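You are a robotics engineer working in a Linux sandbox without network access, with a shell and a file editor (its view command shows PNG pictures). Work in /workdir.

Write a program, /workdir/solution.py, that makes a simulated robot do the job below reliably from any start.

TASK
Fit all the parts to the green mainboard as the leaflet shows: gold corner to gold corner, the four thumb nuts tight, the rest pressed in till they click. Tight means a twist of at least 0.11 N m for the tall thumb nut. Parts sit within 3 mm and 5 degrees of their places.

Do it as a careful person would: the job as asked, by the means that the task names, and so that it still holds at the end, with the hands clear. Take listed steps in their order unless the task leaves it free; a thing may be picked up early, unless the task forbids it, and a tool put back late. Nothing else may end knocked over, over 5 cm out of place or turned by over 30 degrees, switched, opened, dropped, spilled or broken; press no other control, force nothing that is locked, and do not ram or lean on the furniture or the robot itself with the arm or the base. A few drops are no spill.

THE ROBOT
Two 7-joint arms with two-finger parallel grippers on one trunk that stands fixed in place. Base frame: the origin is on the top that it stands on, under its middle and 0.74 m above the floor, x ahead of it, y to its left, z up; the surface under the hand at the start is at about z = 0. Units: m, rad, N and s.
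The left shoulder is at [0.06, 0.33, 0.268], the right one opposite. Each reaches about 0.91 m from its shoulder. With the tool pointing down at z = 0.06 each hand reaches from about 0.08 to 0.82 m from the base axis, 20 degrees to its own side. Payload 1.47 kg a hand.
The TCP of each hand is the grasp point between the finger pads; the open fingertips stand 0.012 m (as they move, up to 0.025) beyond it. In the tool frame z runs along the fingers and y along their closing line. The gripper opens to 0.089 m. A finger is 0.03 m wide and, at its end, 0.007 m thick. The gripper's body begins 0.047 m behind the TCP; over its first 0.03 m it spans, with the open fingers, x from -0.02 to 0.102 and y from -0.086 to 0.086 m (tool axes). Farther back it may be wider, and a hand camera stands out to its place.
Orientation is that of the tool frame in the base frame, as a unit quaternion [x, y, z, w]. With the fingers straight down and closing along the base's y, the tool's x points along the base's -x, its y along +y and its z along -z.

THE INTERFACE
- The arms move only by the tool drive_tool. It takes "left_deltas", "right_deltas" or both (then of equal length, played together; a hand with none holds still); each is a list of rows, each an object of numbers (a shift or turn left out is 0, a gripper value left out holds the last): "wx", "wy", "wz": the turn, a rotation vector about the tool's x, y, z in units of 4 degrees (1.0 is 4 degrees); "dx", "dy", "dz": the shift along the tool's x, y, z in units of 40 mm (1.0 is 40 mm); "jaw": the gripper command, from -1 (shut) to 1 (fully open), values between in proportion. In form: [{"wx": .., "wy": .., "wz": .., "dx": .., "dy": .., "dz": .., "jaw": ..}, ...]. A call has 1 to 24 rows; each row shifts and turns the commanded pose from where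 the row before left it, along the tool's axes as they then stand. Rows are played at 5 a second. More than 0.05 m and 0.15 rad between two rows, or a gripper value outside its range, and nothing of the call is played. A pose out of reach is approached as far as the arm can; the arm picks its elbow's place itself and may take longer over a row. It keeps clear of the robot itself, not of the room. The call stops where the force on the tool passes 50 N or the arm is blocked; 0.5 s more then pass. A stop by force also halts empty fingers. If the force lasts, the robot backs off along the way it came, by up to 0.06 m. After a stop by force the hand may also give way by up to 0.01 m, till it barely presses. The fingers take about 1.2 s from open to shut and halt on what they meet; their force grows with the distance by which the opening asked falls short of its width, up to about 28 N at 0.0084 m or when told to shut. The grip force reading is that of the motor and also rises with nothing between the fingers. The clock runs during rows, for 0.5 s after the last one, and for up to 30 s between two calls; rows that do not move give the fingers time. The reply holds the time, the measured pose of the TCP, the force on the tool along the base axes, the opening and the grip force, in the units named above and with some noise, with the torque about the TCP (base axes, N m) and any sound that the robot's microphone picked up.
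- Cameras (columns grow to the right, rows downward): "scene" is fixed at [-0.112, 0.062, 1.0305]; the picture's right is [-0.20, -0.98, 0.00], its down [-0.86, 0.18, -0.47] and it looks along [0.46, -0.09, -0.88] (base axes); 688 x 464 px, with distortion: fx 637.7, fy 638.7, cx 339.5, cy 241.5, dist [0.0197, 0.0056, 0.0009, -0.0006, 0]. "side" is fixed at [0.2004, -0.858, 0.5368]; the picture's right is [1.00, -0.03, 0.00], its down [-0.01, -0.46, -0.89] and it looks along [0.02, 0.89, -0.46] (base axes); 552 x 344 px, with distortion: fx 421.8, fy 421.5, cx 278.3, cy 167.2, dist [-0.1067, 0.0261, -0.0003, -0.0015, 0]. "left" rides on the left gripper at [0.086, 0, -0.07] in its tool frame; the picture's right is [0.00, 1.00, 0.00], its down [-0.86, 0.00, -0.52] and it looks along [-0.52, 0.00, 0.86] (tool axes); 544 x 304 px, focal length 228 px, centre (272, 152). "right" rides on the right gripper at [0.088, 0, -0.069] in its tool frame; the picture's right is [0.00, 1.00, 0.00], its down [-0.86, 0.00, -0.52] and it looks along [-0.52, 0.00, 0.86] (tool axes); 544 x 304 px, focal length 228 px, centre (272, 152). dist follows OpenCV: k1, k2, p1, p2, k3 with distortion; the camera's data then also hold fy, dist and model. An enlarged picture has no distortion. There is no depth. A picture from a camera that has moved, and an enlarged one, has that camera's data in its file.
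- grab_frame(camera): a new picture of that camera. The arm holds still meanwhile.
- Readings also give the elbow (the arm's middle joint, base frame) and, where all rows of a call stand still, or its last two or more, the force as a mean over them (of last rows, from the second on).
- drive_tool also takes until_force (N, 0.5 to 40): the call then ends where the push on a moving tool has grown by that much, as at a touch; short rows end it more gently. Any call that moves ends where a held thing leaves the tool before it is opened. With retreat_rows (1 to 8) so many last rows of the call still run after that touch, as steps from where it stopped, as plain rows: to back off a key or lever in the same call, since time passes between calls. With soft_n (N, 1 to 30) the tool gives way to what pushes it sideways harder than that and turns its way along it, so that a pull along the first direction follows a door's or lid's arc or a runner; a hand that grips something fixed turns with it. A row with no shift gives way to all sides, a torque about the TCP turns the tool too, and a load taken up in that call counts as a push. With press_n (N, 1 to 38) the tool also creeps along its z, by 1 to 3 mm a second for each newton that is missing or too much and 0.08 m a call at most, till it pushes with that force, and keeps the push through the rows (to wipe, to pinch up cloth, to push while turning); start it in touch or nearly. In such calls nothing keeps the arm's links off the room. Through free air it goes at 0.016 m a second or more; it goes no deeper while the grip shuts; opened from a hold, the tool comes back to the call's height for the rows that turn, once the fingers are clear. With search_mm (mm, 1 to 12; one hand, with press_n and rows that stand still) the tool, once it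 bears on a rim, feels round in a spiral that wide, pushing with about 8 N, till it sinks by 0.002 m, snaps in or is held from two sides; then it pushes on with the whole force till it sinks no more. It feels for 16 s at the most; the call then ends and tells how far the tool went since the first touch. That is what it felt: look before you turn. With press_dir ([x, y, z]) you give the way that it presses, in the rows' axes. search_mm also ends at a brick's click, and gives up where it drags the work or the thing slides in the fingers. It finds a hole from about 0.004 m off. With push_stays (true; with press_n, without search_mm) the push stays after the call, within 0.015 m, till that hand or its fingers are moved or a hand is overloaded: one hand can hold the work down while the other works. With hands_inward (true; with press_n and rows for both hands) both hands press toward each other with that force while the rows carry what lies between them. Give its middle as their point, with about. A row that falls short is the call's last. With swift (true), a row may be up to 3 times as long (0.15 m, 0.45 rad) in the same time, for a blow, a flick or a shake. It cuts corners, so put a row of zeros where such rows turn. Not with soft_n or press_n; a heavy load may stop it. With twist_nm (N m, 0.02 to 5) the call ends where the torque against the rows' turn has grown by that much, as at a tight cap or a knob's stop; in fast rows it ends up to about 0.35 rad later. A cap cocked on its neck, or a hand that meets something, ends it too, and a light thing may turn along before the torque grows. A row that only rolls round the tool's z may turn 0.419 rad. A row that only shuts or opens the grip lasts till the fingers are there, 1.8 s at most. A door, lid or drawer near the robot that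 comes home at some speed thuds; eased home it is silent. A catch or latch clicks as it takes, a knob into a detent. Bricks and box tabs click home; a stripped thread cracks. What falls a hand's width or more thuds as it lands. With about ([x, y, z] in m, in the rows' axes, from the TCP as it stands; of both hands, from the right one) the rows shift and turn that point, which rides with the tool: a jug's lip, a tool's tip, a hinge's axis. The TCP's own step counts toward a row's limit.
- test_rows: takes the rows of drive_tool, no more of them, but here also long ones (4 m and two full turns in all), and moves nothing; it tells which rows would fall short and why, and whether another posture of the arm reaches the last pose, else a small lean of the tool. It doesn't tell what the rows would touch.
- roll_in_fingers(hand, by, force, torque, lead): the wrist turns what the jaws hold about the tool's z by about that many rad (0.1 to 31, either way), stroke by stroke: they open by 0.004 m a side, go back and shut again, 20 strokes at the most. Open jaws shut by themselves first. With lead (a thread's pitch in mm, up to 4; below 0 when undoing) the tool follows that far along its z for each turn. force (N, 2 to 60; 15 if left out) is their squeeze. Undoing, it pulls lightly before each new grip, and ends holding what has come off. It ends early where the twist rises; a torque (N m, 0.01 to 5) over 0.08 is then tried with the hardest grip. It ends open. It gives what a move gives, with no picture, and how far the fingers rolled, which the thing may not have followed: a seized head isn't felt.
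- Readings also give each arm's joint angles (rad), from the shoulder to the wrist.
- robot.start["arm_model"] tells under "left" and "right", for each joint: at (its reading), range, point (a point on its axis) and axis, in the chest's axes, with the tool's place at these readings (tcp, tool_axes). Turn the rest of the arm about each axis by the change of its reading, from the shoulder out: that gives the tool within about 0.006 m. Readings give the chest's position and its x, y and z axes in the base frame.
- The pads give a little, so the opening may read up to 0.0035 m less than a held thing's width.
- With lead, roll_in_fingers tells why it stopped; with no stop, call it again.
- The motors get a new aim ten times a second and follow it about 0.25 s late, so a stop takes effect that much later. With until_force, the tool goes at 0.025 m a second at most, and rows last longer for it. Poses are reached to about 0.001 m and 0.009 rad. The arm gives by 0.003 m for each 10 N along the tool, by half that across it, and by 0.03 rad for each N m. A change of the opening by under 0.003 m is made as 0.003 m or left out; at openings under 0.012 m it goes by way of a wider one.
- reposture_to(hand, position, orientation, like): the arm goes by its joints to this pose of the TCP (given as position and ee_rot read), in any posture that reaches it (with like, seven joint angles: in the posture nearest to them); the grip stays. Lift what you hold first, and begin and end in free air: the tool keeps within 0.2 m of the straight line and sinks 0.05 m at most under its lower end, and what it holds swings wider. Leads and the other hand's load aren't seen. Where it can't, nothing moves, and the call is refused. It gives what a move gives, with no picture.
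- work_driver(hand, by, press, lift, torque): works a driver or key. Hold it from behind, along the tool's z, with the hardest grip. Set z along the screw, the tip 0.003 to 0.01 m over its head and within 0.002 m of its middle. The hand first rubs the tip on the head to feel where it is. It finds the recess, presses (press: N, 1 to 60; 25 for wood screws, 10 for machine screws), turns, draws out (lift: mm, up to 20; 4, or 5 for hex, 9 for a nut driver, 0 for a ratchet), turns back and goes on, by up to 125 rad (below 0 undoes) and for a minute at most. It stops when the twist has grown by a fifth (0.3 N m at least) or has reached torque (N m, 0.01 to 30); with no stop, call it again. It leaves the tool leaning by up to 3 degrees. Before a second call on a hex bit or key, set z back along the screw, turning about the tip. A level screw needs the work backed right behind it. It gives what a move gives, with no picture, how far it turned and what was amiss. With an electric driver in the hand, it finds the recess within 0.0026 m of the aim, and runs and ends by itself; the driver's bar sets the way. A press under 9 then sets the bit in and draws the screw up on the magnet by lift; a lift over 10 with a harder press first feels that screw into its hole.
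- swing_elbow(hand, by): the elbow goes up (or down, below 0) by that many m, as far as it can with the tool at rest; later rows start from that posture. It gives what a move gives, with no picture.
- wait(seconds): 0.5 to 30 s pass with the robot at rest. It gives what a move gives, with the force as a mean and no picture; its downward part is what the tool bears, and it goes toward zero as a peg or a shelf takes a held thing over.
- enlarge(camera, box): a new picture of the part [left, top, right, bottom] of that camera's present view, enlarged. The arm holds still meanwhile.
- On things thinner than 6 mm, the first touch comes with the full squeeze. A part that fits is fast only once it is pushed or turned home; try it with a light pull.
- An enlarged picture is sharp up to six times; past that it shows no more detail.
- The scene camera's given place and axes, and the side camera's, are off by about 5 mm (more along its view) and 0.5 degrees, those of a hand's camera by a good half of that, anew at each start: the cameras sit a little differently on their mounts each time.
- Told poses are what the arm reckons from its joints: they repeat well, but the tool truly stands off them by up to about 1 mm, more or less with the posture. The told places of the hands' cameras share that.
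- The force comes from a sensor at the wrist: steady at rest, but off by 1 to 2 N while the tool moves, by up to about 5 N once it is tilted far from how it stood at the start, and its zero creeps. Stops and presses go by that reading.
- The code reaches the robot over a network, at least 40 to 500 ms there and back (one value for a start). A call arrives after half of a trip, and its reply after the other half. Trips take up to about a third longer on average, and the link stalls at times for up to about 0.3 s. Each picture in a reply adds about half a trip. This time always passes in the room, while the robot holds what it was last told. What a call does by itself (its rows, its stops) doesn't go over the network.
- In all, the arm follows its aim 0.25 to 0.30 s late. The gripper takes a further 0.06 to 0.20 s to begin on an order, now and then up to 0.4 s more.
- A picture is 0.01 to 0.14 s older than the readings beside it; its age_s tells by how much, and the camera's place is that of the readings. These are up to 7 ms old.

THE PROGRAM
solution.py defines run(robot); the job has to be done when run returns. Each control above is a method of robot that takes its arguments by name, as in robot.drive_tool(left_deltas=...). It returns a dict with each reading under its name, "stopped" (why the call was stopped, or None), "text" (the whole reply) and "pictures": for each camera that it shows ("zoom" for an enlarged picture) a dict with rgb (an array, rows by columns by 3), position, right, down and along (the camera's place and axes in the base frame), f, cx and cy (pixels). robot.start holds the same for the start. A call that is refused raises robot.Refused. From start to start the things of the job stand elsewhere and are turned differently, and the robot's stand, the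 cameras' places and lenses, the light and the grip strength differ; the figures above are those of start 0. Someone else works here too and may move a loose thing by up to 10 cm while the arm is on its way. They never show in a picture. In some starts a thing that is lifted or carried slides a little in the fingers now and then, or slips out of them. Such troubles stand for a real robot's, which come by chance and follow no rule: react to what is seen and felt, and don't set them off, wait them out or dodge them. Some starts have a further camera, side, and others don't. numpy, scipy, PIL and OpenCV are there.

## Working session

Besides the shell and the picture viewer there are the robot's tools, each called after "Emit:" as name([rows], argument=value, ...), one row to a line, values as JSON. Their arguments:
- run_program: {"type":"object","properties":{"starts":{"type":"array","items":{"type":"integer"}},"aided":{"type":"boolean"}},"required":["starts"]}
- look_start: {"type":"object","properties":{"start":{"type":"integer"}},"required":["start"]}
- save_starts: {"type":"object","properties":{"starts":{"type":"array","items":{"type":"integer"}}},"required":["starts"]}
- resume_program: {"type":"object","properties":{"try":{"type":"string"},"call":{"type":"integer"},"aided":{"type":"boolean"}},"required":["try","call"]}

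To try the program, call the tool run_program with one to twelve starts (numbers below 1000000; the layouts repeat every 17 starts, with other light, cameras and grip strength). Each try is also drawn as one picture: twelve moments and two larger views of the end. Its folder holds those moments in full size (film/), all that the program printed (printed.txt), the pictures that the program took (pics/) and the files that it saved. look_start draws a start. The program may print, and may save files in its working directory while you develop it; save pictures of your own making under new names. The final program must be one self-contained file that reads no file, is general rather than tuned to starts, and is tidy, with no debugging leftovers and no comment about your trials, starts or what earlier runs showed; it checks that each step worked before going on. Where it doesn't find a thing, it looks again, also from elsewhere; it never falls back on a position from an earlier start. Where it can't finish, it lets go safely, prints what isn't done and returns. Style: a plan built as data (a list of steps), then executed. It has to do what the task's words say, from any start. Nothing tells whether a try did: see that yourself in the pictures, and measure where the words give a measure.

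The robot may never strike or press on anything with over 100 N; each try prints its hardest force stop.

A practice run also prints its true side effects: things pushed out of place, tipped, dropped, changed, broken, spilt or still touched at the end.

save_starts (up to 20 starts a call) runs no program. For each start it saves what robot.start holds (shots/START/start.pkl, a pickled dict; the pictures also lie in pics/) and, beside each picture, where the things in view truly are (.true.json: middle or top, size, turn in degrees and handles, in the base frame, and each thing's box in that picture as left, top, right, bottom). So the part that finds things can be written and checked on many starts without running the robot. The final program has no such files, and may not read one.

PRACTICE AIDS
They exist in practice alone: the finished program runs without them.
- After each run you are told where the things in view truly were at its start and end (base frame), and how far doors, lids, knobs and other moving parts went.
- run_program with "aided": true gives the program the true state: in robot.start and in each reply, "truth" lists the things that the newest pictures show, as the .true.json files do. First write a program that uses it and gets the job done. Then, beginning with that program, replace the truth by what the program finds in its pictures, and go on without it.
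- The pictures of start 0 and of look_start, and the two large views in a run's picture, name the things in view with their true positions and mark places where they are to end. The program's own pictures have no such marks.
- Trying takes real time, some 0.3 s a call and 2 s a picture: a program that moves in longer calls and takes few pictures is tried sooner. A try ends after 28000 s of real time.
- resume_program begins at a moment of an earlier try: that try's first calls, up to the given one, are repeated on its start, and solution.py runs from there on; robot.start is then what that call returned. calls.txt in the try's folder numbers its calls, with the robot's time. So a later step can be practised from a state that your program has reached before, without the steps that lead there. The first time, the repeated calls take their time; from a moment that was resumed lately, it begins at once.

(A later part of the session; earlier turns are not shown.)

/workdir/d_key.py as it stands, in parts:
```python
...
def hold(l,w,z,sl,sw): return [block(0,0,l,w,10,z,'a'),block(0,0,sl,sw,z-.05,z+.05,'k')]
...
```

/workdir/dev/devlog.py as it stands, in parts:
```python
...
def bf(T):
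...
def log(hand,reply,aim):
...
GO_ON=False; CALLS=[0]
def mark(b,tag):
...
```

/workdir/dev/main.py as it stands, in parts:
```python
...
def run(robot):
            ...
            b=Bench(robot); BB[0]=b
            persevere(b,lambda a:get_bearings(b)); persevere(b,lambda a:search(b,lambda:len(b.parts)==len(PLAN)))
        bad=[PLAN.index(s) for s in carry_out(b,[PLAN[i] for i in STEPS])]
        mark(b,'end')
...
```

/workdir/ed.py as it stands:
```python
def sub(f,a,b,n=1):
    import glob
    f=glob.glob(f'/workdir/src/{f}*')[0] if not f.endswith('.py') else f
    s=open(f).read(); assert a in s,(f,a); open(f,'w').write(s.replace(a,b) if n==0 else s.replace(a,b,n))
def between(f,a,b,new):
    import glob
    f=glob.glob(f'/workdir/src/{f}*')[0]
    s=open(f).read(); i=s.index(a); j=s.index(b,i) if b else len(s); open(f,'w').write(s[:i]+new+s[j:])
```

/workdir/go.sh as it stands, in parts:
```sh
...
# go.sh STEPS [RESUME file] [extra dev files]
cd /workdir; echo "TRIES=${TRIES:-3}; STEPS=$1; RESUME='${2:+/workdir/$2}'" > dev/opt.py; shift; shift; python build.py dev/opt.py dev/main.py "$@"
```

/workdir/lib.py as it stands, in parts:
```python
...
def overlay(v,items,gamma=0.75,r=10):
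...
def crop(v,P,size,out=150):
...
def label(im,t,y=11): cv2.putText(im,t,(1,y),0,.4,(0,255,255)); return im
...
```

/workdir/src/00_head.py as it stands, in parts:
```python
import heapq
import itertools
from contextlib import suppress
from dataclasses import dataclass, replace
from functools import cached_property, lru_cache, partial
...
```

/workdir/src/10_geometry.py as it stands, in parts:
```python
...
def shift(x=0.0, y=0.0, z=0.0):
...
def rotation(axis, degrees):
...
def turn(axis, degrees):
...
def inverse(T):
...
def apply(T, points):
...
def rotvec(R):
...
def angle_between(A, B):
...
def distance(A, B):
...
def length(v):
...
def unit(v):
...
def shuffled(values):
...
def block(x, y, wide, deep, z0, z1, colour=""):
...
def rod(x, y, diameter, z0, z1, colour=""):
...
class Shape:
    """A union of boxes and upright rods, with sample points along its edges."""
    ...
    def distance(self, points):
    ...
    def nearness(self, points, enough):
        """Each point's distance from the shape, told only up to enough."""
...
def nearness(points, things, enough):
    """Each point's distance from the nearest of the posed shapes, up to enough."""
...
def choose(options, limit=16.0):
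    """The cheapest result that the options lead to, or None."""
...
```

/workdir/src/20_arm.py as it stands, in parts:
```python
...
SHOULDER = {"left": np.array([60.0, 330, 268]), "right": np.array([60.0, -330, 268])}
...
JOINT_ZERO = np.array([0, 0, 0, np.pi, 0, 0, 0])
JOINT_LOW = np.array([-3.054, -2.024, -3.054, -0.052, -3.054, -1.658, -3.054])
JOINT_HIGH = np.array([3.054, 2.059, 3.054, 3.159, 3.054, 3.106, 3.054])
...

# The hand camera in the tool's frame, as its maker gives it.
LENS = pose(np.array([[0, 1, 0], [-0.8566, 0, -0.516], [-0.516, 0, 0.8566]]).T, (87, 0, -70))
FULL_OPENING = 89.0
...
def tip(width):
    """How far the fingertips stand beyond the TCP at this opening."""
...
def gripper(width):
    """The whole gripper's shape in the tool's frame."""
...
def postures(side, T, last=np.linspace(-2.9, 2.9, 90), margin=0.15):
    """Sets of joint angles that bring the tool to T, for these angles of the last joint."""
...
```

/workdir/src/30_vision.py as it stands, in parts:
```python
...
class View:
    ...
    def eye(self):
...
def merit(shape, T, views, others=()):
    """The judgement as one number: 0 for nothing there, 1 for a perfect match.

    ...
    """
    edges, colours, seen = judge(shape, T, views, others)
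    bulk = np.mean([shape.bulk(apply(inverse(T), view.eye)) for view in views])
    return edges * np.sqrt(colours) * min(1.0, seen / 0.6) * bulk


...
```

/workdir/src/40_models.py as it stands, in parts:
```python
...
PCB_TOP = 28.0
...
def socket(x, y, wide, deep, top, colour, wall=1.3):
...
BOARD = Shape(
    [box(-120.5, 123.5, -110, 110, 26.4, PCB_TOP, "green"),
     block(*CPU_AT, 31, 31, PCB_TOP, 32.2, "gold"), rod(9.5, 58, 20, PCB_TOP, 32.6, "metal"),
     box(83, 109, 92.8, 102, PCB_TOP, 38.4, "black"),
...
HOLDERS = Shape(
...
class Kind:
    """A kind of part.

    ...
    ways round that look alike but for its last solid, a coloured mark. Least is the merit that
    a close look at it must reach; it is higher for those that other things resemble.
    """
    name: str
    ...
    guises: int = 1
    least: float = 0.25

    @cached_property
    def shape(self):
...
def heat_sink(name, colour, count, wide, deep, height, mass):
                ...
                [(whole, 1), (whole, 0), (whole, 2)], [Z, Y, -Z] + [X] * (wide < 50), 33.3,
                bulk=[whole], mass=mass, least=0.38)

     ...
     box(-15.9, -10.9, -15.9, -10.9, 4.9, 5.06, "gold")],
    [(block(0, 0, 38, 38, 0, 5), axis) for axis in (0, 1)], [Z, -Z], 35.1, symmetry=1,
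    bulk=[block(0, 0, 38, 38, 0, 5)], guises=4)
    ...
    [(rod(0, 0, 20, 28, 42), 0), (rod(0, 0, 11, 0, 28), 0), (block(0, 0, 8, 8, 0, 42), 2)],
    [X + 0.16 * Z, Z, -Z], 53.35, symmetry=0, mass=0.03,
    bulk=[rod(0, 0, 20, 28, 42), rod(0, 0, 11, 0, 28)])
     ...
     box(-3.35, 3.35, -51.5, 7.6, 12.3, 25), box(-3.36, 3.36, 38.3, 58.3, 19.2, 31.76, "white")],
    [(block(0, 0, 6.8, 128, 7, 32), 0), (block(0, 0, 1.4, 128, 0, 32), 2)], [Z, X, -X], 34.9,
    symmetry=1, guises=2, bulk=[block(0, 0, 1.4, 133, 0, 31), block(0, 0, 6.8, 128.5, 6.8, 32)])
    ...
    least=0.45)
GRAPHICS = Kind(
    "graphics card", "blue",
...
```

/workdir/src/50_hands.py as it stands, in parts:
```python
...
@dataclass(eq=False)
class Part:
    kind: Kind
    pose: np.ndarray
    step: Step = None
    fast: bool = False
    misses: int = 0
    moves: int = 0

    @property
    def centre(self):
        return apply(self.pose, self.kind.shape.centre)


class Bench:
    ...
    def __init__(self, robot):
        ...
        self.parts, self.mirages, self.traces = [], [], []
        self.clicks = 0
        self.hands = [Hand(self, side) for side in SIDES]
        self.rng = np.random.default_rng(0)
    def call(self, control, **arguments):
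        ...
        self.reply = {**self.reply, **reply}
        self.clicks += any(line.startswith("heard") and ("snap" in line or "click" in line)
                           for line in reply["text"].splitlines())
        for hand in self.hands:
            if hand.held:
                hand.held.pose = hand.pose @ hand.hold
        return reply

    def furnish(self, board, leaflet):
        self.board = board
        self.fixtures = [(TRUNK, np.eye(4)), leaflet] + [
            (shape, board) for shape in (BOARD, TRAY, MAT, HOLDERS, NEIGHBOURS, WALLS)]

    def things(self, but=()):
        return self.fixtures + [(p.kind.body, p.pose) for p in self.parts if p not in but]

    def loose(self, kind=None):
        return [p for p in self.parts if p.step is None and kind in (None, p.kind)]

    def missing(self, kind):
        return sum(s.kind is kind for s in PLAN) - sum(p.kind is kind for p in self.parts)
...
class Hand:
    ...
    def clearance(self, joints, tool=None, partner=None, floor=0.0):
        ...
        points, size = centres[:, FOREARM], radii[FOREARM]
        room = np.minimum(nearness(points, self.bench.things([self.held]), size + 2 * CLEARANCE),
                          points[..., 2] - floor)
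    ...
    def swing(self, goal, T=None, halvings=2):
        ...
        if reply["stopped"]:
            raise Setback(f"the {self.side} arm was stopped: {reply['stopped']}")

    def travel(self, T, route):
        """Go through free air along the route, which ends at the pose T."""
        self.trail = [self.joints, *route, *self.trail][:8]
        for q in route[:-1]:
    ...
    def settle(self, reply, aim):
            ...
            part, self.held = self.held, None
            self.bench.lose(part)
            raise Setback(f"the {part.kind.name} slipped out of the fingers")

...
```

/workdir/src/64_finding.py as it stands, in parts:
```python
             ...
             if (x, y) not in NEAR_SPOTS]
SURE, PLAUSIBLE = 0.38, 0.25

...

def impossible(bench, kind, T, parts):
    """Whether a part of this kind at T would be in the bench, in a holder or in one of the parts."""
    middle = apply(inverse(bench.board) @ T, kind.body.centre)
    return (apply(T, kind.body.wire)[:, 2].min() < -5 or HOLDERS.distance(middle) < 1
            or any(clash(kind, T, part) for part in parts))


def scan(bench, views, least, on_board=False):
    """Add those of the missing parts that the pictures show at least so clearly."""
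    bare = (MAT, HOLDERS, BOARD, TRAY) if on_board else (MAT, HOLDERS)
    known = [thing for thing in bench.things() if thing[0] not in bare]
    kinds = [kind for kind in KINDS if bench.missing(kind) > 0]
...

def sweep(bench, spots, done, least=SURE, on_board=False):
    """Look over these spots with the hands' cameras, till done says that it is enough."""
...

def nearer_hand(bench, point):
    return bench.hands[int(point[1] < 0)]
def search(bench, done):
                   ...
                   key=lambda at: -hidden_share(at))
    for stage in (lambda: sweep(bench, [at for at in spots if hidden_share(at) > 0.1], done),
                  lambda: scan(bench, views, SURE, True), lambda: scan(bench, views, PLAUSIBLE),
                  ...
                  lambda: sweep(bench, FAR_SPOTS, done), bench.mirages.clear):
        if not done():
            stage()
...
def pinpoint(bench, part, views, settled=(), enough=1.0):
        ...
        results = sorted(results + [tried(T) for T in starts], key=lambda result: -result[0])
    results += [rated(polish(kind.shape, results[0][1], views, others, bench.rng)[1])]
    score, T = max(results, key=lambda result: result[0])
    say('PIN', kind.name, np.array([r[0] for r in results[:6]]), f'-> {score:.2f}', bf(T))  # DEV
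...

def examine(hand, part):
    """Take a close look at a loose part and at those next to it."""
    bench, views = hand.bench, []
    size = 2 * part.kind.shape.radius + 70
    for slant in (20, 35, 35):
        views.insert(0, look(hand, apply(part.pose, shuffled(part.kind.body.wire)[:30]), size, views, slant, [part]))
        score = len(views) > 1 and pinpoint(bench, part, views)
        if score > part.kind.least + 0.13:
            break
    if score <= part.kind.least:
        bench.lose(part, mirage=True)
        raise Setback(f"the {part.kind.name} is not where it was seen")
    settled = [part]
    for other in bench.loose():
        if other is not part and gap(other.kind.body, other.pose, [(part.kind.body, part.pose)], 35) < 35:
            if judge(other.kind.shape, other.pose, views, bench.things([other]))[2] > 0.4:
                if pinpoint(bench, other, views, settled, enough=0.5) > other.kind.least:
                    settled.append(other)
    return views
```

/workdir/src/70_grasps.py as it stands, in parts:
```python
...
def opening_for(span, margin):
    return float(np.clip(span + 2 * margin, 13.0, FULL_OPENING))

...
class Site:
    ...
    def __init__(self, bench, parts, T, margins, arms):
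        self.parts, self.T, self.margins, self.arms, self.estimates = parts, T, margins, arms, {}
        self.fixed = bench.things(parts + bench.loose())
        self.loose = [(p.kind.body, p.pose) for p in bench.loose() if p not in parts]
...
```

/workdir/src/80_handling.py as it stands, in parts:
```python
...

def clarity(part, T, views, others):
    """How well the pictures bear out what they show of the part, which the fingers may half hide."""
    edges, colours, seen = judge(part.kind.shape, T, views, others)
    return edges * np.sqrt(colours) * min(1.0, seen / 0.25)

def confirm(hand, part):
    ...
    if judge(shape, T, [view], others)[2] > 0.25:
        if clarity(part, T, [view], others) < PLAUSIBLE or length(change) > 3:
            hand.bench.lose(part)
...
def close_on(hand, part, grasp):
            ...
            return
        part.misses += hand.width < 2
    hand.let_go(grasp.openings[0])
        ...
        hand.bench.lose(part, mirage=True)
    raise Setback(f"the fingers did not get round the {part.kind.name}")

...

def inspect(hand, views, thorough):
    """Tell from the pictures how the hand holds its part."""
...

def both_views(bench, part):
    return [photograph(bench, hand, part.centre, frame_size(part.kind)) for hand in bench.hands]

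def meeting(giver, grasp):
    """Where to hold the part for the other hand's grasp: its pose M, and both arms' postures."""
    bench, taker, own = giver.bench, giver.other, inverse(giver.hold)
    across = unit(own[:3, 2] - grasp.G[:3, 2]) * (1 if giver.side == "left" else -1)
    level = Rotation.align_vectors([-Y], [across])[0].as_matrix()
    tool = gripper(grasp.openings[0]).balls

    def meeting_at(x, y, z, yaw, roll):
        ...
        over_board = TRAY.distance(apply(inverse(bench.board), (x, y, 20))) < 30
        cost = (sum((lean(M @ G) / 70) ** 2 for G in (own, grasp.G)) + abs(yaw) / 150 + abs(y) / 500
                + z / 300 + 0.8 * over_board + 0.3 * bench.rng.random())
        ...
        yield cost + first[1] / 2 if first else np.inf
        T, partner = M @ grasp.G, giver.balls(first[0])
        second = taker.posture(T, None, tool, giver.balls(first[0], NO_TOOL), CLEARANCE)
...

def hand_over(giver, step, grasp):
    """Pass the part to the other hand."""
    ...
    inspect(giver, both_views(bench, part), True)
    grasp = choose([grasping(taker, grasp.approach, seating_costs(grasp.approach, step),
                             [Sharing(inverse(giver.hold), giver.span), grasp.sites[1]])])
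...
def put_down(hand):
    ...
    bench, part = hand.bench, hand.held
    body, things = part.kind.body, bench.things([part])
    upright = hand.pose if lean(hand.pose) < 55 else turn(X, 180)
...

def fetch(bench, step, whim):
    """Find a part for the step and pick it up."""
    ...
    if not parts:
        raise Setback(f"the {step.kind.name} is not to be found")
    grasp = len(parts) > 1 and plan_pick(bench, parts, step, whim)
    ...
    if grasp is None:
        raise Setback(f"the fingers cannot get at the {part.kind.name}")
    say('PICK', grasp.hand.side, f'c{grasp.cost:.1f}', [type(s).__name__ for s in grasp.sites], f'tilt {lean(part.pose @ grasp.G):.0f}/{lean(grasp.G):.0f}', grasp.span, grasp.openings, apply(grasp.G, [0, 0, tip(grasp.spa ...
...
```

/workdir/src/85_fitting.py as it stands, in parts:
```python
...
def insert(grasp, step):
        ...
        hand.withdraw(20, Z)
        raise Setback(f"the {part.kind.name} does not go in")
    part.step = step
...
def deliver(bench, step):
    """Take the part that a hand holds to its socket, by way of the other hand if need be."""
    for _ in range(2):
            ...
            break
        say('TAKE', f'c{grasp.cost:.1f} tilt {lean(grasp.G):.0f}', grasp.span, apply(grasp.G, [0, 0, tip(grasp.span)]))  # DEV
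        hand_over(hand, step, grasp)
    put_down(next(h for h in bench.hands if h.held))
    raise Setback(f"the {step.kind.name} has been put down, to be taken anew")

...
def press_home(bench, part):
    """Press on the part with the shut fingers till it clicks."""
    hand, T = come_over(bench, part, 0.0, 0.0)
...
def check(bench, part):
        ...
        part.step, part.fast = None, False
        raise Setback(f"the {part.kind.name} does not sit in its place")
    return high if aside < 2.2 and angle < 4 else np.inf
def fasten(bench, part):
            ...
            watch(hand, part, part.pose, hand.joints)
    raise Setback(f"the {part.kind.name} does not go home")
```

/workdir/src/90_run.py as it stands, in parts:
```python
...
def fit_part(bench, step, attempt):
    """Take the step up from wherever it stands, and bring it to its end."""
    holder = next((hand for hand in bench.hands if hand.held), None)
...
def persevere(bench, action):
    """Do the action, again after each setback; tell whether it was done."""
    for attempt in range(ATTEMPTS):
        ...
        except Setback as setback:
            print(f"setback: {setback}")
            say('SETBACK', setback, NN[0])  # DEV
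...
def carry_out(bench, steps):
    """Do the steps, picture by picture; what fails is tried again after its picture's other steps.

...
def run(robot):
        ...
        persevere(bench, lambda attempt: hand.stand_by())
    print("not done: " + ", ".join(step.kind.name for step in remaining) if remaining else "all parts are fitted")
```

```bash
cd /workdir && cat > t_push.py <<'EOF'
import glob,re,sys,collections
N='proc blue narrow copper nut nut nut nut stick stick stick stick sec key beep boot gfx net'.split()
R=collections.defaultdict(list)
for d in sorted(sum((glob.glob(f'runs/{r}_start*') for r in sys.argv[1:]),[])):
    s=None; on=False
    for l in open(d+'/log.txt'):
        if '=====' in l: t=l.split('===== ')[1].split()[0]; s=N[int(t)] if t.isdigit() else None
        m=re.search(r'DOWN \[ *(\S+) +(\S+) .* (\S+)$',l.strip())
        if m: hi=float(m[2])-float(m[3]); on=True; zs=[z]; continue
        m=re.search(r'\. [lr] \[ *\S+ +\S+ +([-\d.]+)',l)
        if m:
            z=float(m[1])
            if on and (abs(z-zs[-1])>.15 or 'TOUCH' in l): zs.append(z)
        if on and ('PUSHED' in l or 'SETBACK' in l):
            R[s].append((hi,('+' if 'True' in l else 'X' if 'False' in l else 'S')+'('+' '.join(f'{hi+q-zs[0]:.1f}' for q in zs)+')'+d[-2:]*('True' not in l))); on=False
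        if 'INSPECT' in l or 'CHECK' in l: on=False
for k,v in R.items(): print(k,' '.join(t for _,t in sorted(v)))
EOF
python t_push.py 021; grep -h 'PIN processor' runs/021_start53/log.txt | cut -c1-150 | head -4
```

```text
blue +(-2.9 -3.0 -4.3) +(-2.6 -2.6 -4.1) +(-2.5 -2.6 -3.7) +(-2.5 -2.6 -4.0) +(-2.4 -2.5 -4.0) +(-2.2 -2.2 -3.6) +(-1.7 -1.8 -2.6) X(-1.5 -1.6 -4.8)54 +(0.0 0.0 -1.7) X(0.8 0.6 -3.6)63 +(2.8 2.7 0.5)
narrow X(-3.4 -5.0 -4.9)56 +(-2.7 -2.7 -3.8) +(-2.6 -2.7 -3.8) X(-2.6 -2.8 -2.8)62 +(-2.5 -2.6 -4.2) +(-2.4 -2.4 -4.1) +(-2.3 -2.4 -3.8) X(-2.2 -2.9 -6.0)61 +(-0.8 -0.9 -2.3) +(-0.7 -0.8 -2.3)
nut S(0.7 4.3 24.2)51 S(1.3 3.5 23.7)62
stick X(-4.9 -5.0 -5.2)53 +(-4.8 -4.9 -6.3) +(-4.7 -4.7 -5.8) +(-4.7 -4.7 -5.7) S(-4.6 -3.5)52 +(-4.6 -4.7 -6.0) +(-4.5 -4.6 -6.0) +(-4.4 -4.4 -5.1) +(-4.4 -4.4 -5.5) +(-4.4 -4.4 -5.7) +(-4.3 -4.4 -5.6) +(-4.3 -4.5 -6.0) +(-4.2 -5.5) +(-4.2 -4.0 -5.5) +(-4.0 -4.1 -5.5) +(-4.0 -5.2) +(-4.0 -4.2 -5.4) +(-3.9 -4.0 -5.4) +(-3.8 -3.9 -5.4) +(-3.8 -3.9 -5.2) +(-3.8 -3.9 -5.4) +(-3.8 -3.7 -5.1) +(-3.7 -4.0 -5.3) +(-3.5 -3.6 -5.1) +(-3.4 -3.5 -5.0) X(-2.9 -3.0 -3.2 -3.8)54 X(-2.6 -3.9 -4.3 -6.5)54 +(-2.5 -4.3 -5.8) X(-2.5 -2.7 -2.9)54 +(-2.0 -4.7 -6.1) +(-2.0 -4.4 -6.0) +(-1.9 -4.2 -5.8) +(-1.8 -4.2 -5.1) +(-1.6 -1.7 -6.2) +(-1.5 -4.1 -5.4) X(-1.1)52 +(-1.0 -1.1 -5.1) +(-0.8 -3.0 -6.2) X(-0.2 -0.5 -4.6)62 +(0.0 -0.7 -5.8) X(0.4 -0.0 -0.5)52 +(0.4 -3.6 -5.3) X(1.1)54 X(1.5)54 S(3.2 -2.3)54 X(3.5 3.2 2.8)54 X(3.7 3.6 3.3)54 S(6.2 -4.3 -6.0)54 X(7.0 4.4 2.5 1.1 0.8)54 X(8.1)54 X(27.3 27.2 26.4)52
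sec X(-2.5 -2.9 -4.7)53 +(0.2 -6.2) +(0.5 -6.1) +(0.9 -5.9) +(1.1 -5.5) +(1.9 -5.7) X(1.9 -1.3 -1.0)53 +(2.2 -5.6) +(2.3 -0.6 -4.3) +(2.8 -4.7) +(3.3 -4.6)
key +(-3.8 -9.0) +(-3.7 -8.6) +(-3.6 -8.1) +(-3.4 -8.0) +(-3.2 -8.7) +(-3.1 -8.1) +(-2.9 -8.9) +(-2.6 -8.6) +(-2.5 -9.3) +(-2.0 -2.2 -9.0)
beep +(-0.3 -1.9 -6.7) +(0.0 -5.8) +(0.1 -6.1) +(0.1 -6.2) X(0.1 -0.8 -5.5 -6.6)54 +(0.1 -1.3 -6.7) +(0.3 -5.9) +(0.5 -5.5) X(0.8 0.9 0.9)61 +(1.1 -5.7) X(1.1 1.3 2.0)61 X(1.7 0.5 0.7 0.4 1.1 -1.0 -0.2)52 X(1.8 1.8 1.6 -12.8)61 X(1.9 -0.6 -0.6 -0.8)52 X(2.0 0.3 0.2 0.2)52 X(2.2 -1.2 -1.6)52 +(2.2 -5.9) X(2.5 2.1 -2.1)52 +(2.8 -1.3 -5.7)
boot +(0.1 -6.1) +(0.4 -5.9) +(0.5 -6.0) +(0.6 -5.6) +(0.8 -5.4) +(0.9 -5.5) +(1.0 -5.2) +(1.2 -5.3) X(1.5 0.6 -0.5)52 +(1.6 -5.8) +(1.7 -5.8)
gfx +(-1.5 -4.1 -7.3) +(-1.3 -5.4 -6.8) +(-1.2 -3.5 -7.1) +(-1.2 -3.8 -7.0) +(-1.1 -3.6 -7.4) +(-1.0 -3.2 -6.8) +(-1.0 -5.2 -6.7) X(-0.4 -0.8 -2.6)54 X(-0.3 -0.8 -2.8)54 +(0.5 -3.3 -6.4) +(0.5 -3.7 -7.0) X(1.7 1.7 2.4 2.5 2.3)54 X(14.3 13.1 5.7 6.3)54
net +(-5.4 -6.7) +(-5.2 -6.1) +(-5.2 -6.1) +(-5.1 -6.4) +(-5.1 -6.3) +(-5.0 -6.3) +(-4.9 -6.2) +(-4.9 -6.3) +(-4.6 -5.9) +(-1.2 -6.4)
[96|38] PIN processor [0.36 0.24 0.24 0.2  0.19 0.17] -> 0.36 [-101.4  -91.7   30.1] r[-125.1  125.2    9.9]
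[103|40] PIN processor [0.51 0.4  0.34 0.27 0.19 0.17] -> 0.55 [-101.7  -91.2   28.2] r[ 125.9 -126.3   -3.2]
[121|48] PIN processor [0.49 0.47 0.43 0.4  0.36 0.35] -> 0.69 [-102.3  -90.8   27.7] r[ 125.7 -125.6    2.6]
[136|51] PIN processor [0.52 0.26 0.25 0.25 0.24 0.23] -> 0.52 [-101.9  -90.8   28.8] r[ 126.3 -126.2    0.7]
```

```bash
cd /workdir && cp -r src src_bak_021 && cat > /tmp/e.py <<'EOF'
from ed import *
# --- arm
sub('20','JOINT_LOW = np.array([-3.054, -2.024,','JOINT_LOW = np.array([-3.054, -1.0,')
sub('20','''# The hand camera in''','''# The robot keeps its tools out of this room round its standing parts.
KEEP_OUT = Shape([rod(0, 0, 144, 0, 110)] + [rod(60, y, 154, 0, 215) for y in (-330, 330)])

# The hand camera in''')
# --- models
sub('40','''    a close look at it must reach; it is higher for those that other things resemble.
''','''    a close look at it must reach; it is higher for those that other things resemble. Twins are
    poses, from its own, in which it looks much the same.
''')
sub('40','''    least: float = 0.25
''','''    least: float = 0.25
    twins: tuple = ()
''')
sub('40','''                bulk=[whole], mass=mass, least=0.38)''','''                bulk=[whole], mass=mass, least=0.38,
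                twins=[shift(z=height + base) @ turn(X, 180) for base in (0, 5.5)])''')
sub('40','for axis in (0, 1)], [Z, -Z], 35.1','for axis in (0, 1)], [Z], 35.1')
sub('40','symmetry=0, mass=0.03,','symmetry=0, mass=0.03, least=0.35,')
sub('40','[(block(0, 0, 6.8, 128, 7, 32), 0),','[(block(0, 0, 6.8, 128, 7, 28.5), 0),')
sub('40','''GRAPHICS = Kind(''','''BEEPER_PLUG = Shape(BEEPER.solids[:1], step=0.8)
GRAPHICS = Kind(''')
# --- hands
sub('50','''class Part:
    kind: Kind
    pose: np.ndarray
    step: Step = None
    fast: bool = False
''','''class Part:
    """A part on the bench or in a hand.

    It has a step while it is at that step's socket; it is astray if it would not go home there.
    Misses and moves count how often it could not be taken, and how often it was put down.
    """
    kind: Kind
    pose: np.ndarray
    step: Step = None
    fast: bool = False
    astray: bool = False
''')
sub('50','''        self.clicks = 0
''','')
between('50','''        self.clicks += any(''','''    def furnish''','''        for hand in self.hands:
            if hand.held:
                hand.held.pose = hand.pose @ hand.hold
        self.listen([line for line in reply["text"].splitlines() if line.startswith("heard")])
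        return reply

    def listen(self, sounds):
        """A click tells that the part at the fingers has gone home, a pop that it has come out."""
        tips = np.array([apply(hand.pose, tip(hand.width) * Z) for hand in self.hands])
        for sound in re.findall("snap|click|pop", " ".join(sounds)):
            parts = [p for p in self.parts if sound == "pop" or p.step and not p.fast]
            if parts:
                part = min(parts, key=lambda p: p.kind.body.distance(apply(inverse(p.pose), tips)).min())
                if part.step is None or part.step.fastening in ("click", "press"):
                    part.fast = sound != "pop"

''')
sub('00','import itertools\n','import itertools\nimport re\n')
sub('50','''    def loose(self''','''    def obstacles(self, but=()):
        return self.things(but) + [(KEEP_OUT, np.eye(4))]

    def loose(self''')
sub('50','nearness(points, self.bench.things([self.held]),','nearness(points, self.bench.obstacles([self.held]),')
sub('50','''            raise Setback(f"the {self.side} arm was stopped: {reply['stopped']}")
''','''            raise Setback(f"the {self.side} arm was stopped: {reply['stopped']}")
        if length(self.balls(self.joints)[0] - self.balls(goal)[0]).max() > 90:
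            self.refused.append(goal)
            raise Setback(f"the {self.side} arm has taken another posture than planned")
''')
sub('50','''            self.bench.lose(part)
            raise''','''            if part.step is None:
                self.bench.lose(part)
            raise''')
# --- finding
between('64','def impossible','def scan','''def impossible(bench, kind, T, parts):
    """Whether a part of this kind at T would be in the bench, the board, a holder or one of the parts."""
    local = inverse(bench.board) @ T
    wire, inside = apply(local, kind.body.wire), apply(local, kind.body.balls[:, :3])
    return (wire[:, 2].min() < -5 or TRAY.distance(wire).min() < -2.5
            or (BOARD.distance(inside) < 0).mean() > 0.3
            or HOLDERS.distance(apply(local, kind.body.centre)) < 1
            or any(clash(kind, T, part) for part in parts))


''')
between('64','def sweep','def nearer_hand','''def sweep(bench, spots, done, on_board=False, views=None):
    """Look over these spots with the hands' cameras, till done says that it is enough."""
    for at in spots:
        if done():
            break
        point = apply(bench.board, (*at, 20))
        hand = nearer_hand(bench, point)
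        with suppress(Setback):
            hand.other.stand_by()
            view = look(hand, point + 50 * np.array([X, Y, -X, -Y]), 200, slant=12)
            scan(bench, [view], SURE, on_board)
            if views is not None:
                views.append(view)


''')
between('64','''    for stage in (lambda: sweep''','''        if not done():''','''    for stage in (lambda: sweep(bench, [at for at in spots if hidden_share(at) > 0.1], done, views=views),
                  lambda: scan(bench, views, FAIR), lambda: scan(bench, views, SURE, True),
                  lambda: sweep(bench, spots, done, on_board=True), lambda: scan(bench, views, PLAUSIBLE),
                  lambda: survey(bench, FAR_SPOTS), lambda: sweep(bench, FAR_SPOTS, done),
                  bench.mirages.clear):
''')
sub('64','SURE, PLAUSIBLE = 0.38, 0.25','SURE, FAIR, PLAUSIBLE = 0.38, 0.31, 0.25')
between('64','''    results += [rated(polish(''','''    score, T = max(''','''    rivals = [T for score, T in results if score > 0.85 * results[0][0]]
    rivals = rivals[:1] + [T for T in rivals if T[:3, 2] @ rivals[0][:3, 2] < 0.9][:2]
    results += [rated(polish(kind.shape, T, views, others, bench.rng)[1]) for T in rivals]
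    best = max(results, key=lambda result: result[0])[1]
    results += [rated(polish(kind.shape, tried(best @ twin)[1], views, others, bench.rng)[1])
                for twin in kind.twins]
''')
between('64','def examine','''    settled = [part]''','''def examine(hand, part):
    """Take a close look at a loose part and at those next to it.

    The more often the fingers have missed it, the clearer it has to be seen.
    """
    bench, views = hand.bench, []
    size, least = 2 * part.kind.shape.radius + 70, part.kind.least + 0.08 * part.misses
    for slant in (20, 35, 45, 30):
        target = apply(part.pose, shuffled(part.kind.body.wire)[:30])
        views.insert(0, look(hand, target, size, views, slant, [part]))
        score = len(views) > 1 and pinpoint(bench, part, views)
        if len(views) > 2 and not least - 0.08 < score < least + 0.13:
            break
    if score <= least:
        bench.lose(part, mirage=True)
        raise Setback(f"the {part.kind.name} is not where it was seen")
''')
sub('64','''                    settled.append(other)
    return views
''','''                    settled.append(other)
''')
# --- grasps
sub('70','13.0, FULL_OPENING','12.4, FULL_OPENING')
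sub('70','self.fixed = bench.things(parts + bench.loose())','self.fixed = bench.obstacles(parts + bench.loose())')
# --- handling
sub('80','''        if clarity(part, T, [view], others) < PLAUSIBLE or length(change) > 3:''','''        if clarity(part, T, [view], others) < (FAIR if part.kind.twins else PLAUSIBLE) or length(change) > 3:''')
between('80','''        part.misses += hand.width < 2''','''    raise Setback(f"the fingers did not get''','''    part.misses += part is not hand.other.held
    hand.let_go(grasp.openings[0])
''')
between('80','def inspect','def both_views','''def spun(part, T, views, others):
    """The pose T of a round part, spun as a picture from below shows its plug, or else as it was."""
    below = [view for view in views if unit(apply(inverse(T), view.eye))[2] < -0.4]
    if part.kind is BEEPER and below:
        return max((T @ turn(Z, angle) for angle in range(-90, 90, 3)),
                   key=lambda P: merit(BEEPER_PLUG, P, below, others))
    R = T[:3, :3].T @ part.pose[:3, :3]
    return T @ turn(Z, np.degrees(np.arctan2(R[1, 0] - R[0, 1], R[0, 0] + R[1, 1])))


def inspect(hand, views, thorough):
    """Tell from the pictures how the hand holds its part."""
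    part, others, rng = hand.held, hand.bench.things([hand.held]), hand.bench.rng
    shape, pivot = part.kind.shape, hand.pose @ shift(z=tip(hand.span) - 6)
    play, clear = (2.2, 0.8, 2.2, 2, 6, 3), partial(clarity, part, views=views, others=others)
    T = fit(shape, part.pose, views, play, (2.0, 1.3, 0.8, 0.5), others, pivot)
    first = clear(T)  # DEV
    if thorough or clear(T) < SURE:
        T = polish(shape, T, views, others, rng, play, pivot=pivot)[1]
    if clear(T) < SURE:
        T = polish(shape, T, views, others, rng, (6, 0.8, 6, 2, 18, 8), 40, pivot)[1]
    if thorough:
        twins = [polish(shape, fit(shape, T @ twin, views, play, others=others, pivot=pivot), views,
                        others, rng, play, pivot=pivot)[1] for twin in part.kind.twins]
        if twins: say('TWINS', f'{clear(T):.2f}', np.array([clear(P) for P in twins]))  # DEV
        T = max([T] + twins, key=lambda P: clear(P) + 0.06 * (P is T))
    T = fit(shape, T, views, play, (0.6, 0.4, 0.35), others, pivot, 400)
    if part.kind in (NUT, BEEPER):
        T = spun(part, T, views, others)
    say('INSPECT', f'{first:.2f} {clear(T):.2f}', [np.array(judge(shape, T, [v], others)) for v in views], 'moved', apply(inverse(pivot) @ T @ inverse(part.pose), pivot[:3, 3]), np.degrees(pivot[:3, :3].T @ rotvec(T[:3, :3] @ part.pose[:3, :3].T)), bf(T), NN[0])  # DEV
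    if clear(T) < PLAUSIBLE:
        raise Setback(f"the {part.kind.name} cannot be made out in the fingers")
    part.pose, hand.hold = T, inverse(hand.pose) @ T


''')
sub('80','''def meeting(giver, grasp):
    """Where to hold the part for the other hand's grasp: its pose M, and both arms' postures."""''','''def meeting(giver, G):
    """Where to hold the part for the other hand to come to G: its pose M, and both arms' postures."""''')
sub('80','own[:3, 2] - grasp.G[:3, 2]','own[:3, 2] - G[:3, 2]')
sub('80','tool = gripper(grasp.openings[0]).balls','tool = taker.tool_balls')
sub('80','sum((lean(M @ G) / 70) ** 2 for G in (own, grasp.G))','sum((lean(M @ P) / 70) ** 2 for P in (own, G))')
sub('80','T, partner = M @ grasp.G,','T, partner = M @ G,')
between('80','def hand_over','''    grasp = choose([grasping(taker''','''def present(giver, G, opening):
    """Hold the part out, and have the other hand look at it from short of the pose G."""
    taker, part = giver.other, giver.held
    taker.stand_by()
    taker.set_opening(opening)
    place = meeting(giver, G)
    giver.enter(place.M @ inverse(giver.hold), place.giver, Z)
    hover = part.pose @ G @ shift(z=-STANDOFF)
    taker.enter(hover, place.taker, -hover[:3, 2])
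    inspect(giver, both_views(giver.bench, part), True)


def show_plug(hand):
    """Let the other hand's camera see from below which way the held part's plug runs."""
    x = unit(hand.hold[0, :3] * [1, 1, 0])
    present(hand, pose(np.stack([x, np.cross(Z, x), Z], 1), -25 * Z), 60.0)
    hand.other.stand_by()


def hand_over(giver, step, grasp):
    """Pass the part to the other hand."""
    bench, taker, part = giver.bench, giver.other, giver.held
    present(giver, grasp.G, grasp.openings[0])
''')
sub('80','body, things = part.kind.body, bench.things([part])','body, things = part.kind.body, bench.obstacles([part])')
between('80','def fetch','''    say('PICK\'''','''def fetch(bench, step):
    """Find a part for the step and pick it up; one that has got onto the board comes first."""
    if bench.traces or not bench.loose(step.kind):
        search(bench, lambda: bench.missing(step.kind) == 0)
    parts = sorted(bench.loose(step.kind), key=lambda p: distance(p.pose, seats(bench, step)[0]))
    if not parts:
        raise Setback(f"the {step.kind.name} is not to be found")
    parts = [p for p in parts if bench.level(p.centre) == PCB_TOP][:1] or parts
    grasp = len(parts) > 1 and plan_pick(bench, parts, step)
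    part = grasp.sites[0].parts[0] if grasp else parts[bench.rng.integers(len(parts))]
    hand = grasp.hand if grasp else nearer_hand(bench, part.centre)
    hand.other.stand_by()
    examine(hand, part)
    if in_socket(bench, part, step) and not part.astray:
        part.step = step
        return
    grasp = plan_pick(bench, [part], step)
    if grasp is None:
        part.misses += 1
        raise Setback(f"the fingers cannot get at the {part.kind.name}")
''')
sub('70','def plan_pick(bench, parts, step, whim):','def plan_pick(bench, parts, step):')
sub('70','''    Whim is how far chance has a say, so that what has failed is not just done again.''','''    The more has gone wrong with a part, the more chance has a say, so that it is not just repeated.''')
sub('70','''        base = 0.8 * (lean(site.T[:3, :3] @ a.R) / 45) ** 2 + whim * bench.rng.random()
''','''        troubles = site.parts[0].misses + site.parts[0].moves
        base = 0.8 * (lean(site.T[:3, :3] @ a.R) / 45) ** 2 + troubles * (0.2 + 0.8 * bench.rng.random())
''')
# --- fitting
between('85','def push','def line_up','''def push(hand, part, forces, floor):
    """Push the part down ever harder, with the hand at the floor at most, till it clicks.

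    A loaded arm gives way outward from its base, so the push leans toward the base.
    """
    inward = unit((SHOULDER[hand.side] - hand.pose[:3, 3]) * [1, 1, 0])
    for force in forces:
        if not part.fast:
            way = 0.25 * force * inward - (max(hand.pose[2, 3] - floor, 0) + 0.7 * force + 3) * Z
            hand.slide(shift(*way) @ hand.aim, step=0.8, until_force=force)
            if distance(hand.aim, hand.pose) > 2:
                hand.slide(hand.pose, step=4.0)


''')
between('85','''    clicks = bench.clicks
    for attempt in range(5):''','''def come_over''','''    part.step, part.fast, part.astray = step, False, False
    for attempt in range(5):
        hand.adjust(over(depth + 4))
        inspect(hand, board_views(bench, part), attempt > 0)
        hand.adjust(over(depth + 2), step=1.0)
        spiral = rotation(Z, 137 * attempt + 60 * hand.setbacks) @ X * 0.5 * np.sqrt(attempt)
        line_up(hand, seat[:3, 3] + spiral)
        hand.advance(shift(z=-depth - 8) @ hand.aim, step=0.8, until_force=6.0)
        say('DOWN', np.array(misfit(bench, part, step)), bf(part.pose), depth)  # DEV
        aside, high, _ = misfit(bench, part, step)
        if step.fastening == "click":
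            if aside < 2.2 and high < depth + 3.6:
                push(hand, part, (15, 22, 29)[:2 + (attempt > 2)], over(0)[2, 3])
            say('PUSHED', part.fast, np.array(misfit(bench, part, step)))  # DEV
            if part.fast:
                break
            inspect(hand, board_views(bench, part), True)
            aside, high, _ = misfit(bench, part, step)
        if aside < 3 and high < max(depth - 2.2, 2.8):
            break
        hand.slide(shift(z=max(depth + 4 - high, 3)) @ hand.aim, step=2.0)
    else:
        hand.withdraw(20, Z)
        raise Setback(f"the {part.kind.name} does not go in")
    hand.let_go(opening)


def deliver(bench, step):
    """Take the part that a hand holds to its socket, by way of the other hand if need be."""
    for _ in range(2):
        hand = next(h for h in bench.hands if h.held)
        if step.kind is BEEPER and plan_seating(hand, step):
            show_plug(hand)
        grasp = plan_seating(hand, step)
        if grasp:
            return insert(grasp, step)
        grasp = plan_taking(hand, step)
        if grasp is None:
            break
        say('TAKE', f'c{grasp.cost:.1f} tilt {lean(grasp.G):.0f}', grasp.span, apply(grasp.G, [0, 0, tip(grasp.span)]))  # DEV
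        hand_over(hand, step, grasp)
    put_down(next(h for h in bench.hands if h.held))
    raise Setback(f"the {step.kind.name} has been put down, to be taken anew")


''')
between('85','def press_home','def screw_down','''def press_home(bench, part):
    """Press on the part with the shut fingers till it clicks."""
    hand, T = come_over(bench, part, 0.0, 0.0)
    hand.advance(shift(z=4) @ T)
    hand.advance(shift(z=-8) @ T, step=0.8, until_force=5.0)
    push(hand, part, (15, 24, 34), T[2, 3] - max(misfit(bench, part, part.step)[1], 0))
    say('PRESSED', part.fast, (inverse(T) @ hand.pose)[:3, 3])  # DEV
    hand.withdraw(STANDOFF, Z)
    return hand


''')
sub('85','''    hand.withdraw(STANDOFF, Z)
    return hand, stops[-2:] == [True, True]
''','''    part.fast |= stops[-2:] == [True, True]
    hand.withdraw(STANDOFF, Z)
    return hand
''')
between('85','def check','','''def close_in(bench, part):
    """Bring both hands' cameras to a part at its socket."""
    hand = nearer_hand(bench, part.centre)
    hand.other.stand_by()
    target = apply(part.pose, shuffled(part.kind.body.wire)[:30])
    find_view(hand, target, frame_size(part.kind), but=[part])
    watch(hand, part, part.pose, hand.joints)


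def check(bench, part):
    """See that the part is in its socket; tell whether it is right down in its place."""
    shape, others, views = part.kind.shape, bench.things([part]), board_views(bench, part)
    seat = min(seats(bench, part.step), key=lambda T: angle_between(T, part.pose))
    clear = partial(clarity, part, views=views, others=others)
    part.pose = max((fit(shape, T, views, (1, 1, 1.5, 2, 2, 2), (1.5, 1.0, 0.6, 0.4), others)
                     for T in (seat, part.pose)), key=clear)
    if clear(part.pose) < SURE:
        part.pose = polish(shape, part.pose, views, others, bench.rng)[1]
    if not part.fast:
        part.pose = marked_way(part.kind, part.pose, views, others)
    aside, high, angle = misfit(bench, part, part.step)
    say('CHECK', part.kind.name, f'{clear(part.pose):.2f}', bf(part.pose), np.array([aside, high, angle]), part.fast, NN[0])  # DEV
    if clear(part.pose) > PLAUSIBLE and in_socket(bench, part, part.step):
        return aside < 2.2 and high < 1.5 and angle < 4
    if part.fast:
        part.pose = seat
        return False
    part.step = None
    raise Setback(f"the {part.kind.name} does not sit in its place")


def fasten(bench, part):
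    """Make sure that the part is in its place, and fast; if it will not go home, it is astray."""
    fastening = part.step.fastening
    for tries_left in (2, 1, 0):
        down = check(bench, part)
        part.fast |= down and fastening == "lay"
        if part.fast and (down or fastening != "screw" or not tries_left):
            return
        if tries_left:
            hand = (screw_down if fastening == "screw" else press_home)(bench, part)
            watch(hand, part, part.pose, hand.joints)
    part.step, part.astray = None, True
    raise Setback(f"the {part.kind.name} does not go home")
''')
# --- run
sub('90','''        hand.setbacks += 1
''','''        hand.setbacks += 1
        if hand.held:
            hand.held.step = None
''')
between('90','def fit_part','def run','''def fit_part(bench, step):
    """Take the step up from wherever it stands, and bring it to its end."""
    holder = next((hand for hand in bench.hands if hand.held), None)
    if holder and (holder.setbacks > 2 or holder.held.kind is not step.kind):
        put_down(holder)
    if not any(hand.held for hand in bench.hands) and not bench.placed(step):
        fetch(bench, step)
    if any(hand.held for hand in bench.hands):
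        deliver(bench, step)
    else:
        close_in(bench, bench.placed(step))
    fasten(bench, bench.placed(step))


def persevere(bench, action):
    """Do the action, again after each setback; tell whether it was done."""
    for attempt in range(ATTEMPTS):
        try:
            action()
            return True
        except Setback as setback:
            print(f"setback: {setback}")
            say('SETBACK', setback, NN[0])  # DEV
            get_clear(bench, attempt > 0)
    return False


def undone(bench, steps):
    return [step for step in steps if not (bench.placed(step) and bench.placed(step).fast)]


def carry_out(bench, steps):
    """Do the steps, picture by picture; what fails is tried again after its picture's other steps."""
    for picture in sorted({step.picture for step in steps}):
        due = [step for step in steps if step.picture <= picture]
        for _ in range(ROUNDS):
            for step in undone(bench, due):
                if GO_ON and step.picture < picture and not bench.placed(step): continue  # DEV
                mark(bench, PLAN.index(step))  # DEV
                persevere(bench, partial(fit_part, bench, step))
        if undone(bench, due):
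            if GO_ON: continue  # DEV
            break


''')
between('90','def run','','''def run(robot):
    bench = Bench(robot)
    BB[0] = bench  # DEV
    if persevere(bench, partial(get_bearings, bench)):
        persevere(bench, partial(search, bench, lambda: len(bench.parts) == len(PLAN)))
        carry_out(bench, PLAN)
    for hand in bench.hands:
        persevere(bench, lambda: hand.held and put_down(hand))
    for hand in bench.hands:
        persevere(bench, hand.stand_by)
    names = [step.kind.name for step in undone(bench, PLAN)]
    print("not done: " + ", ".join(names) if names else "all parts are fitted")
''')
sub('90','ATTEMPTS = 8\n','ATTEMPTS = 8\nROUNDS = 2\n')
sub('50','''    def missing(self''','''    def placed(self, step):
        """The part that is at this step's socket, or None."""
        return next((p for p in self.parts if p.step is step), None)

    def missing(self''')
s=open('dev/main.py').read()
s=s.replace('lambda a:','lambda:').replace("bad=[PLAN.index(s) for s in carry_out(b,[PLAN[i] for i in STEPS])]","carry_out(b,[PLAN[i] for i in STEPS]); bad=[PLAN.index(s) for s in undone(b,[PLAN[i] for i in STEPS])]")
open('dev/main.py','w').write(s)
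EOF
python /tmp/e.py && cat fake.py t_dry2.py
```

```text
"""kinematic stand-in for the robot, for dry runs"""
exec(open("/workdir/lib.py").read())
class Fake:
    class Refused(Exception): pass
    def __init__(s,st):
        s.start=dict(geo.start(st)); s.start['truth']=truth.things(st); s.q={h:np.array(s.start[h+'_joint angles']) for h in SIDES}; s.w={h:88.7 for h in SIDES}; s.t=0; s.n=0
    def rep(s,**k):
        r=dict(stopped=None,text='',clock=s.t,truth=s.start['truth'],pictures={}); s.n+=1
        for h in SIDES:
            T=link_poses(h,s.q[h])[6]; r.update({h+'_position':T[:3,3]/1000,h+'_ee_rot':Rotation.from_matrix(T[:3,:3]).as_quat(),h+'_joint angles':s.q[h],h+'_grip_width':s.w[h]/1000,h+'_wrist_force':[0,0,0]})
        r.update(k); return r
    def reposture_to(s,hand,position,orientation,like):
        s.t+=1.2+np.abs(s.q[hand]-like).max()*1.5; s.q[hand]=np.array(like); return s.rep()
    def drive_tool(s,**k):
        for h in SIDES:
            if h+'_deltas' in k:
                T=link_poses(h,s.q[h])[6]
                for r in k[h+'_deltas']:
                    T=T@step_pose(np.array([r.get(n,0) for n in ('dx','dy','dz','wx','wy','wz')])*[40,40,40,*np.radians([4,4,4])]); s.t+=.2
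                    if 'jaw' in r: s.w[h]=(r['jaw']+1)*44.5
                q=postures(h,T,np.linspace(-3.03,3.03,720),0.02); s.q[h]=q[((q-s.q[h])**2).sum(1).argmin()]
        return s.rep()
    def enlarge(s,camera,box):
        c=dict(s.start['pictures'][camera])
        if camera in SIDES:
            T=link_poses(camera,s.q[camera])[6]@LENS; c.update(position=T[:3,3]/1000,right=T[:3,0],down=T[:3,1],along=T[:3,2])
        return s.rep(pictures={'zoom':c})
"""dry run of the manipulation with perfect vision: t_dry2.py 'runs/014*' [step indices]"""
exec(open('fake.py').read())
import traceback,io,contextlib
fit=lambda shape,T,*a,**k:T
judge=lambda *a,**k:(.9,.9,.9)
polish=lambda shape,T,*a,**k:(.9,T)
pinpoint=lambda *a,**k:.9
SPAN=[0]; _close=close_on
def close_on(hand,part,g):
    SPAN[0]=g.span; _close(hand,part,g); SPAN[0]=0
    hand.hold=inverse(g.G)
class F2(Fake):
    def drive_tool(s,**k):
        h=[h for h in BB[0].hands if h.side+'_deltas' in k][0]; rows=k[h.side+'_deltas']; stop=None; text=''
        if 'jaw' in rows[0]:
            s.w[h.side]=max((rows[0]['jaw']+1)*44.5,SPAN[0] if rows[0]['jaw']==-1 else 0); s.t+=1.5; return s.rep()
        T=shift(*-h.bias)@h.aim; uf=k.get('until_force',0)
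        for r in rows:
            T=T@step_pose(np.array([r.get(n,0) for n in ('dx','dy','dz','wx','wy','wz')])*[40,40,40,*np.radians([4,4,4])]); s.t+=.2
        if uf>10: return s.rep(stopped='touch',text='heard: snap')
        if uf==6: T[2,3]+=6; stop='touch'
        if uf==5: T[2,3]+=8; stop='touch'
        if uf==3: T[2,3]+=7; stop='touch'
        q=postures(h.side,T,np.linspace(-3.03,3.03,720),0.02)
        if not len(q): raise s.Refused('reach')
        s.q[h.side]=q[((q-s.q[h.side])**2).sum(1).argmin()]
        return s.rep(stopped=stop)
    def roll_in_fingers(s,**k): s.t+=100; return s.rep(stopped='the twist at the wrist rose to the torque asked for')
def one(d):
    st=int(d.split('start')[1]); r=F2(st%17); s=pickle.load(open(glob.glob(d+'/*_end.pkl')[0],'rb'))
    for h in SIDES: r.q[h]=np.array(s['reply'][h+'_joint angles'])
    r.start.update(r.rep(pictures=r.start['pictures'])); b=restore(s,r)
    for h in b.hands: h.aim=h.pose
    out=[]; global say
    def say(*a):
        if a[0] in('PICK','TAKE','SETBACK','MEET') or a[0]=='VIEW' and float(a[2])>4.5: msg.append(' '.join(map(str,a)).replace("'",''))
    for i,step in enumerate(PLAN):
        msg=[]; t=time.process_time(); t0=r.t
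        if len(sys.argv)>2 and str(i) not in sys.argv[2:]:
            p=b.loose(step.kind)[0]; p.step=step; p.pose=seats(b,step)[0]; continue
        try:
            with contextlib.redirect_stdout(io.StringIO()): ok=persevere(b,lambda a:fit_part(b,step,a))
        except Exception: return out+[traceback.format_exc()[-900:]]
        t=time.process_time()-t
        if not ok or t>12 or any('SETB' in m for m in msg) or os.environ.get('ALL'): out.append(f'{st%17:2} {i} {step.kind.name[:6]} {"ok" if ok else "FAILED"} cpu{t:.0f} sim{r.t-t0:.0f} '+' | '.join(msg)[:420])
        if not ok:
            for h in b.hands: h.held=None
            p=([p for p in b.parts if p.step is step]+b.loose(step.kind))[0]; p.step=step; p.pose=seats(b,step)[0]
    return out+[f'{st%17} sim {r.t:.0f} calls {r.n}']
if __name__=='__main__':
    from multiprocessing import Pool
    for r in Pool(2).imap(one,sorted(glob.glob(sys.argv[1]))): print('\n'.join(r))
```

```bash
cd /workdir && cat > /tmp/e.py <<'EOF'
from ed import *
sub('50','for sound in re.findall("snap|click|pop", " ".join(sounds)):','for sound in re.findall("snap|click|pop", " ".join(sounds))[-1:]:')
sub('64','if score > 0.85 * results[0][0]]','if score >= 0.85 * results[0][0]]')
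sub('64','score = len(views) > 1 and pinpoint(bench, part, views)','score = len(views) > 1 and pinpoint(bench, part, views, enough=0.62 + (len(views) == 2))')
sub('80','def clarity(part, T, views, others):','def clarity(shape, T, views, others):')
sub('80','what they show of the part, which','what they show of a shape, which')
sub('80','judge(part.kind.shape, T, views, others)\n    return edges','judge(shape, T, views, others)\n    return edges')
sub('80','clarity(part, ','clarity(shape, ',0)
sub('80','partial(clarity, part,','partial(clarity, shape,')
sub('85','partial(clarity, part,','partial(clarity, shape,')
sub('80','merit(BEEPER_PLUG','clarity(BEEPER_PLUG')
s=open('t_dry2.py').read().replace('lambda a:fit_part(b,step,a)','lambda:fit_part(b,step)').replace("p.step=step; p.pose=seats(b,step)[0]","p.step=step; p.fast=True; p.pose=seats(b,step)[0]").replace("pinpoint=lambda","marked_way=lambda k,T,*a:T\nspun=lambda p,T,*a:T\npinpoint=lambda")
open('t_dry2.py','w').write(s)
EOF
python /tmp/e.py; cat > /tmp/t.py <<'EOF'
exec(open('t_beep.py').read().split("if __name__")[0])
ims=[]
for d,n,l in [p for p in held_pairs(BEEPER,['018','019','021']) if p[1]]:
    try: b,h,vs=pair(d,n)
    except Exception as e: continue
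    p=h.held
    below=[v for v in vs if unit(apply(inverse(p.pose),v.eye))[2]<-.4]
    if not below: continue
    T0=p.pose; out=[]
    for a in (0,50,110):
        p.pose=T0@turn(Z,a); h.hold=inverse(h.pose)@p.pose; inspect(h,vs,True); R=inverse(T0)@p.pose; out.append(round((np.degrees(np.arctan2(R[1,0],R[0,0]))+90)%180-90))
    o=b.things([p]); sc=[clarity(BEEPER_PLUG,p.pose@turn(Z,a),below,o) for a in range(0,180,6)]
    print(d[5:],n,out,f'{sc[0]:.2f} next {max(sc[3:-2]):.2f}',unit(apply(inverse(p.pose),below[0].eye))[2].round(2))
    c=crop(below[0],apply(p.pose,(0,0,5)),26,150); c.rgb=np.ascontiguousarray((255*(c.rgb/255)**.7).astype(np.uint8)); ims.append(label(overlay(c,[(BEEPER_PLUG,p.pose,(0,0,255),40)],r=10),f'{d[-2:]} {n}'))
while len(ims)%9: ims.append(0*ims[0])
cv2.imwrite('v/a.png',np.vstack([np.hstack(ims[i:i+9]) for i in range(0,len(ims),9)]))
EOF
python /tmp/t.py
```

```text
019_start12 38 [-1, -2, -2] 0.62 next 0.24 -0.76
019_start12 40 [-1, -2, 0] 0.52 next 0.28 -0.73
019_start13 40 [0, -1, -4] 0.52 next 0.32 -0.87
019_start13 42 [-3, -5, -4] 0.48 next 0.23 -0.87
019_start6 46 [-1, -1, 3] 0.66 next 0.25 -0.67
019_start6 48 [1, 3, 2] 0.67 next 0.20 -0.68
021_start52 610 [-5, -5, -4] 0.69 next 0.51 -0.71
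021_start52 612 [-4, -5, -5] 0.70 next 0.53 -0.71
021_start54 606 [3, 3, 3] 0.56 next 0.26 -0.7
021_start54 608 [1, 13, 11] 0.41 next 0.38 -0.7
021_start54 636 [-2, 3, 2] 0.60 next 0.58 -0.56
021_start54 638 [5, 12, 7] 0.63 next 0.55 -0.56
021_start56 245 [3, -6, -7] 0.37 next 0.31 -0.75
021_start56 247 [2, -7, -7] 0.36 next 0.36 -0.74
021_start57 241 [1, 0, 2] 0.84 next 0.22 -0.69
021_start57 243 [0, -1, 1] 0.74 next 0.29 -0.69
021_start63 205 [-1, -1, -2] 0.53 next 0.23 -0.72
021_start63 207 [-1, -1, -1] 0.46 next 0.25 -0.72
```

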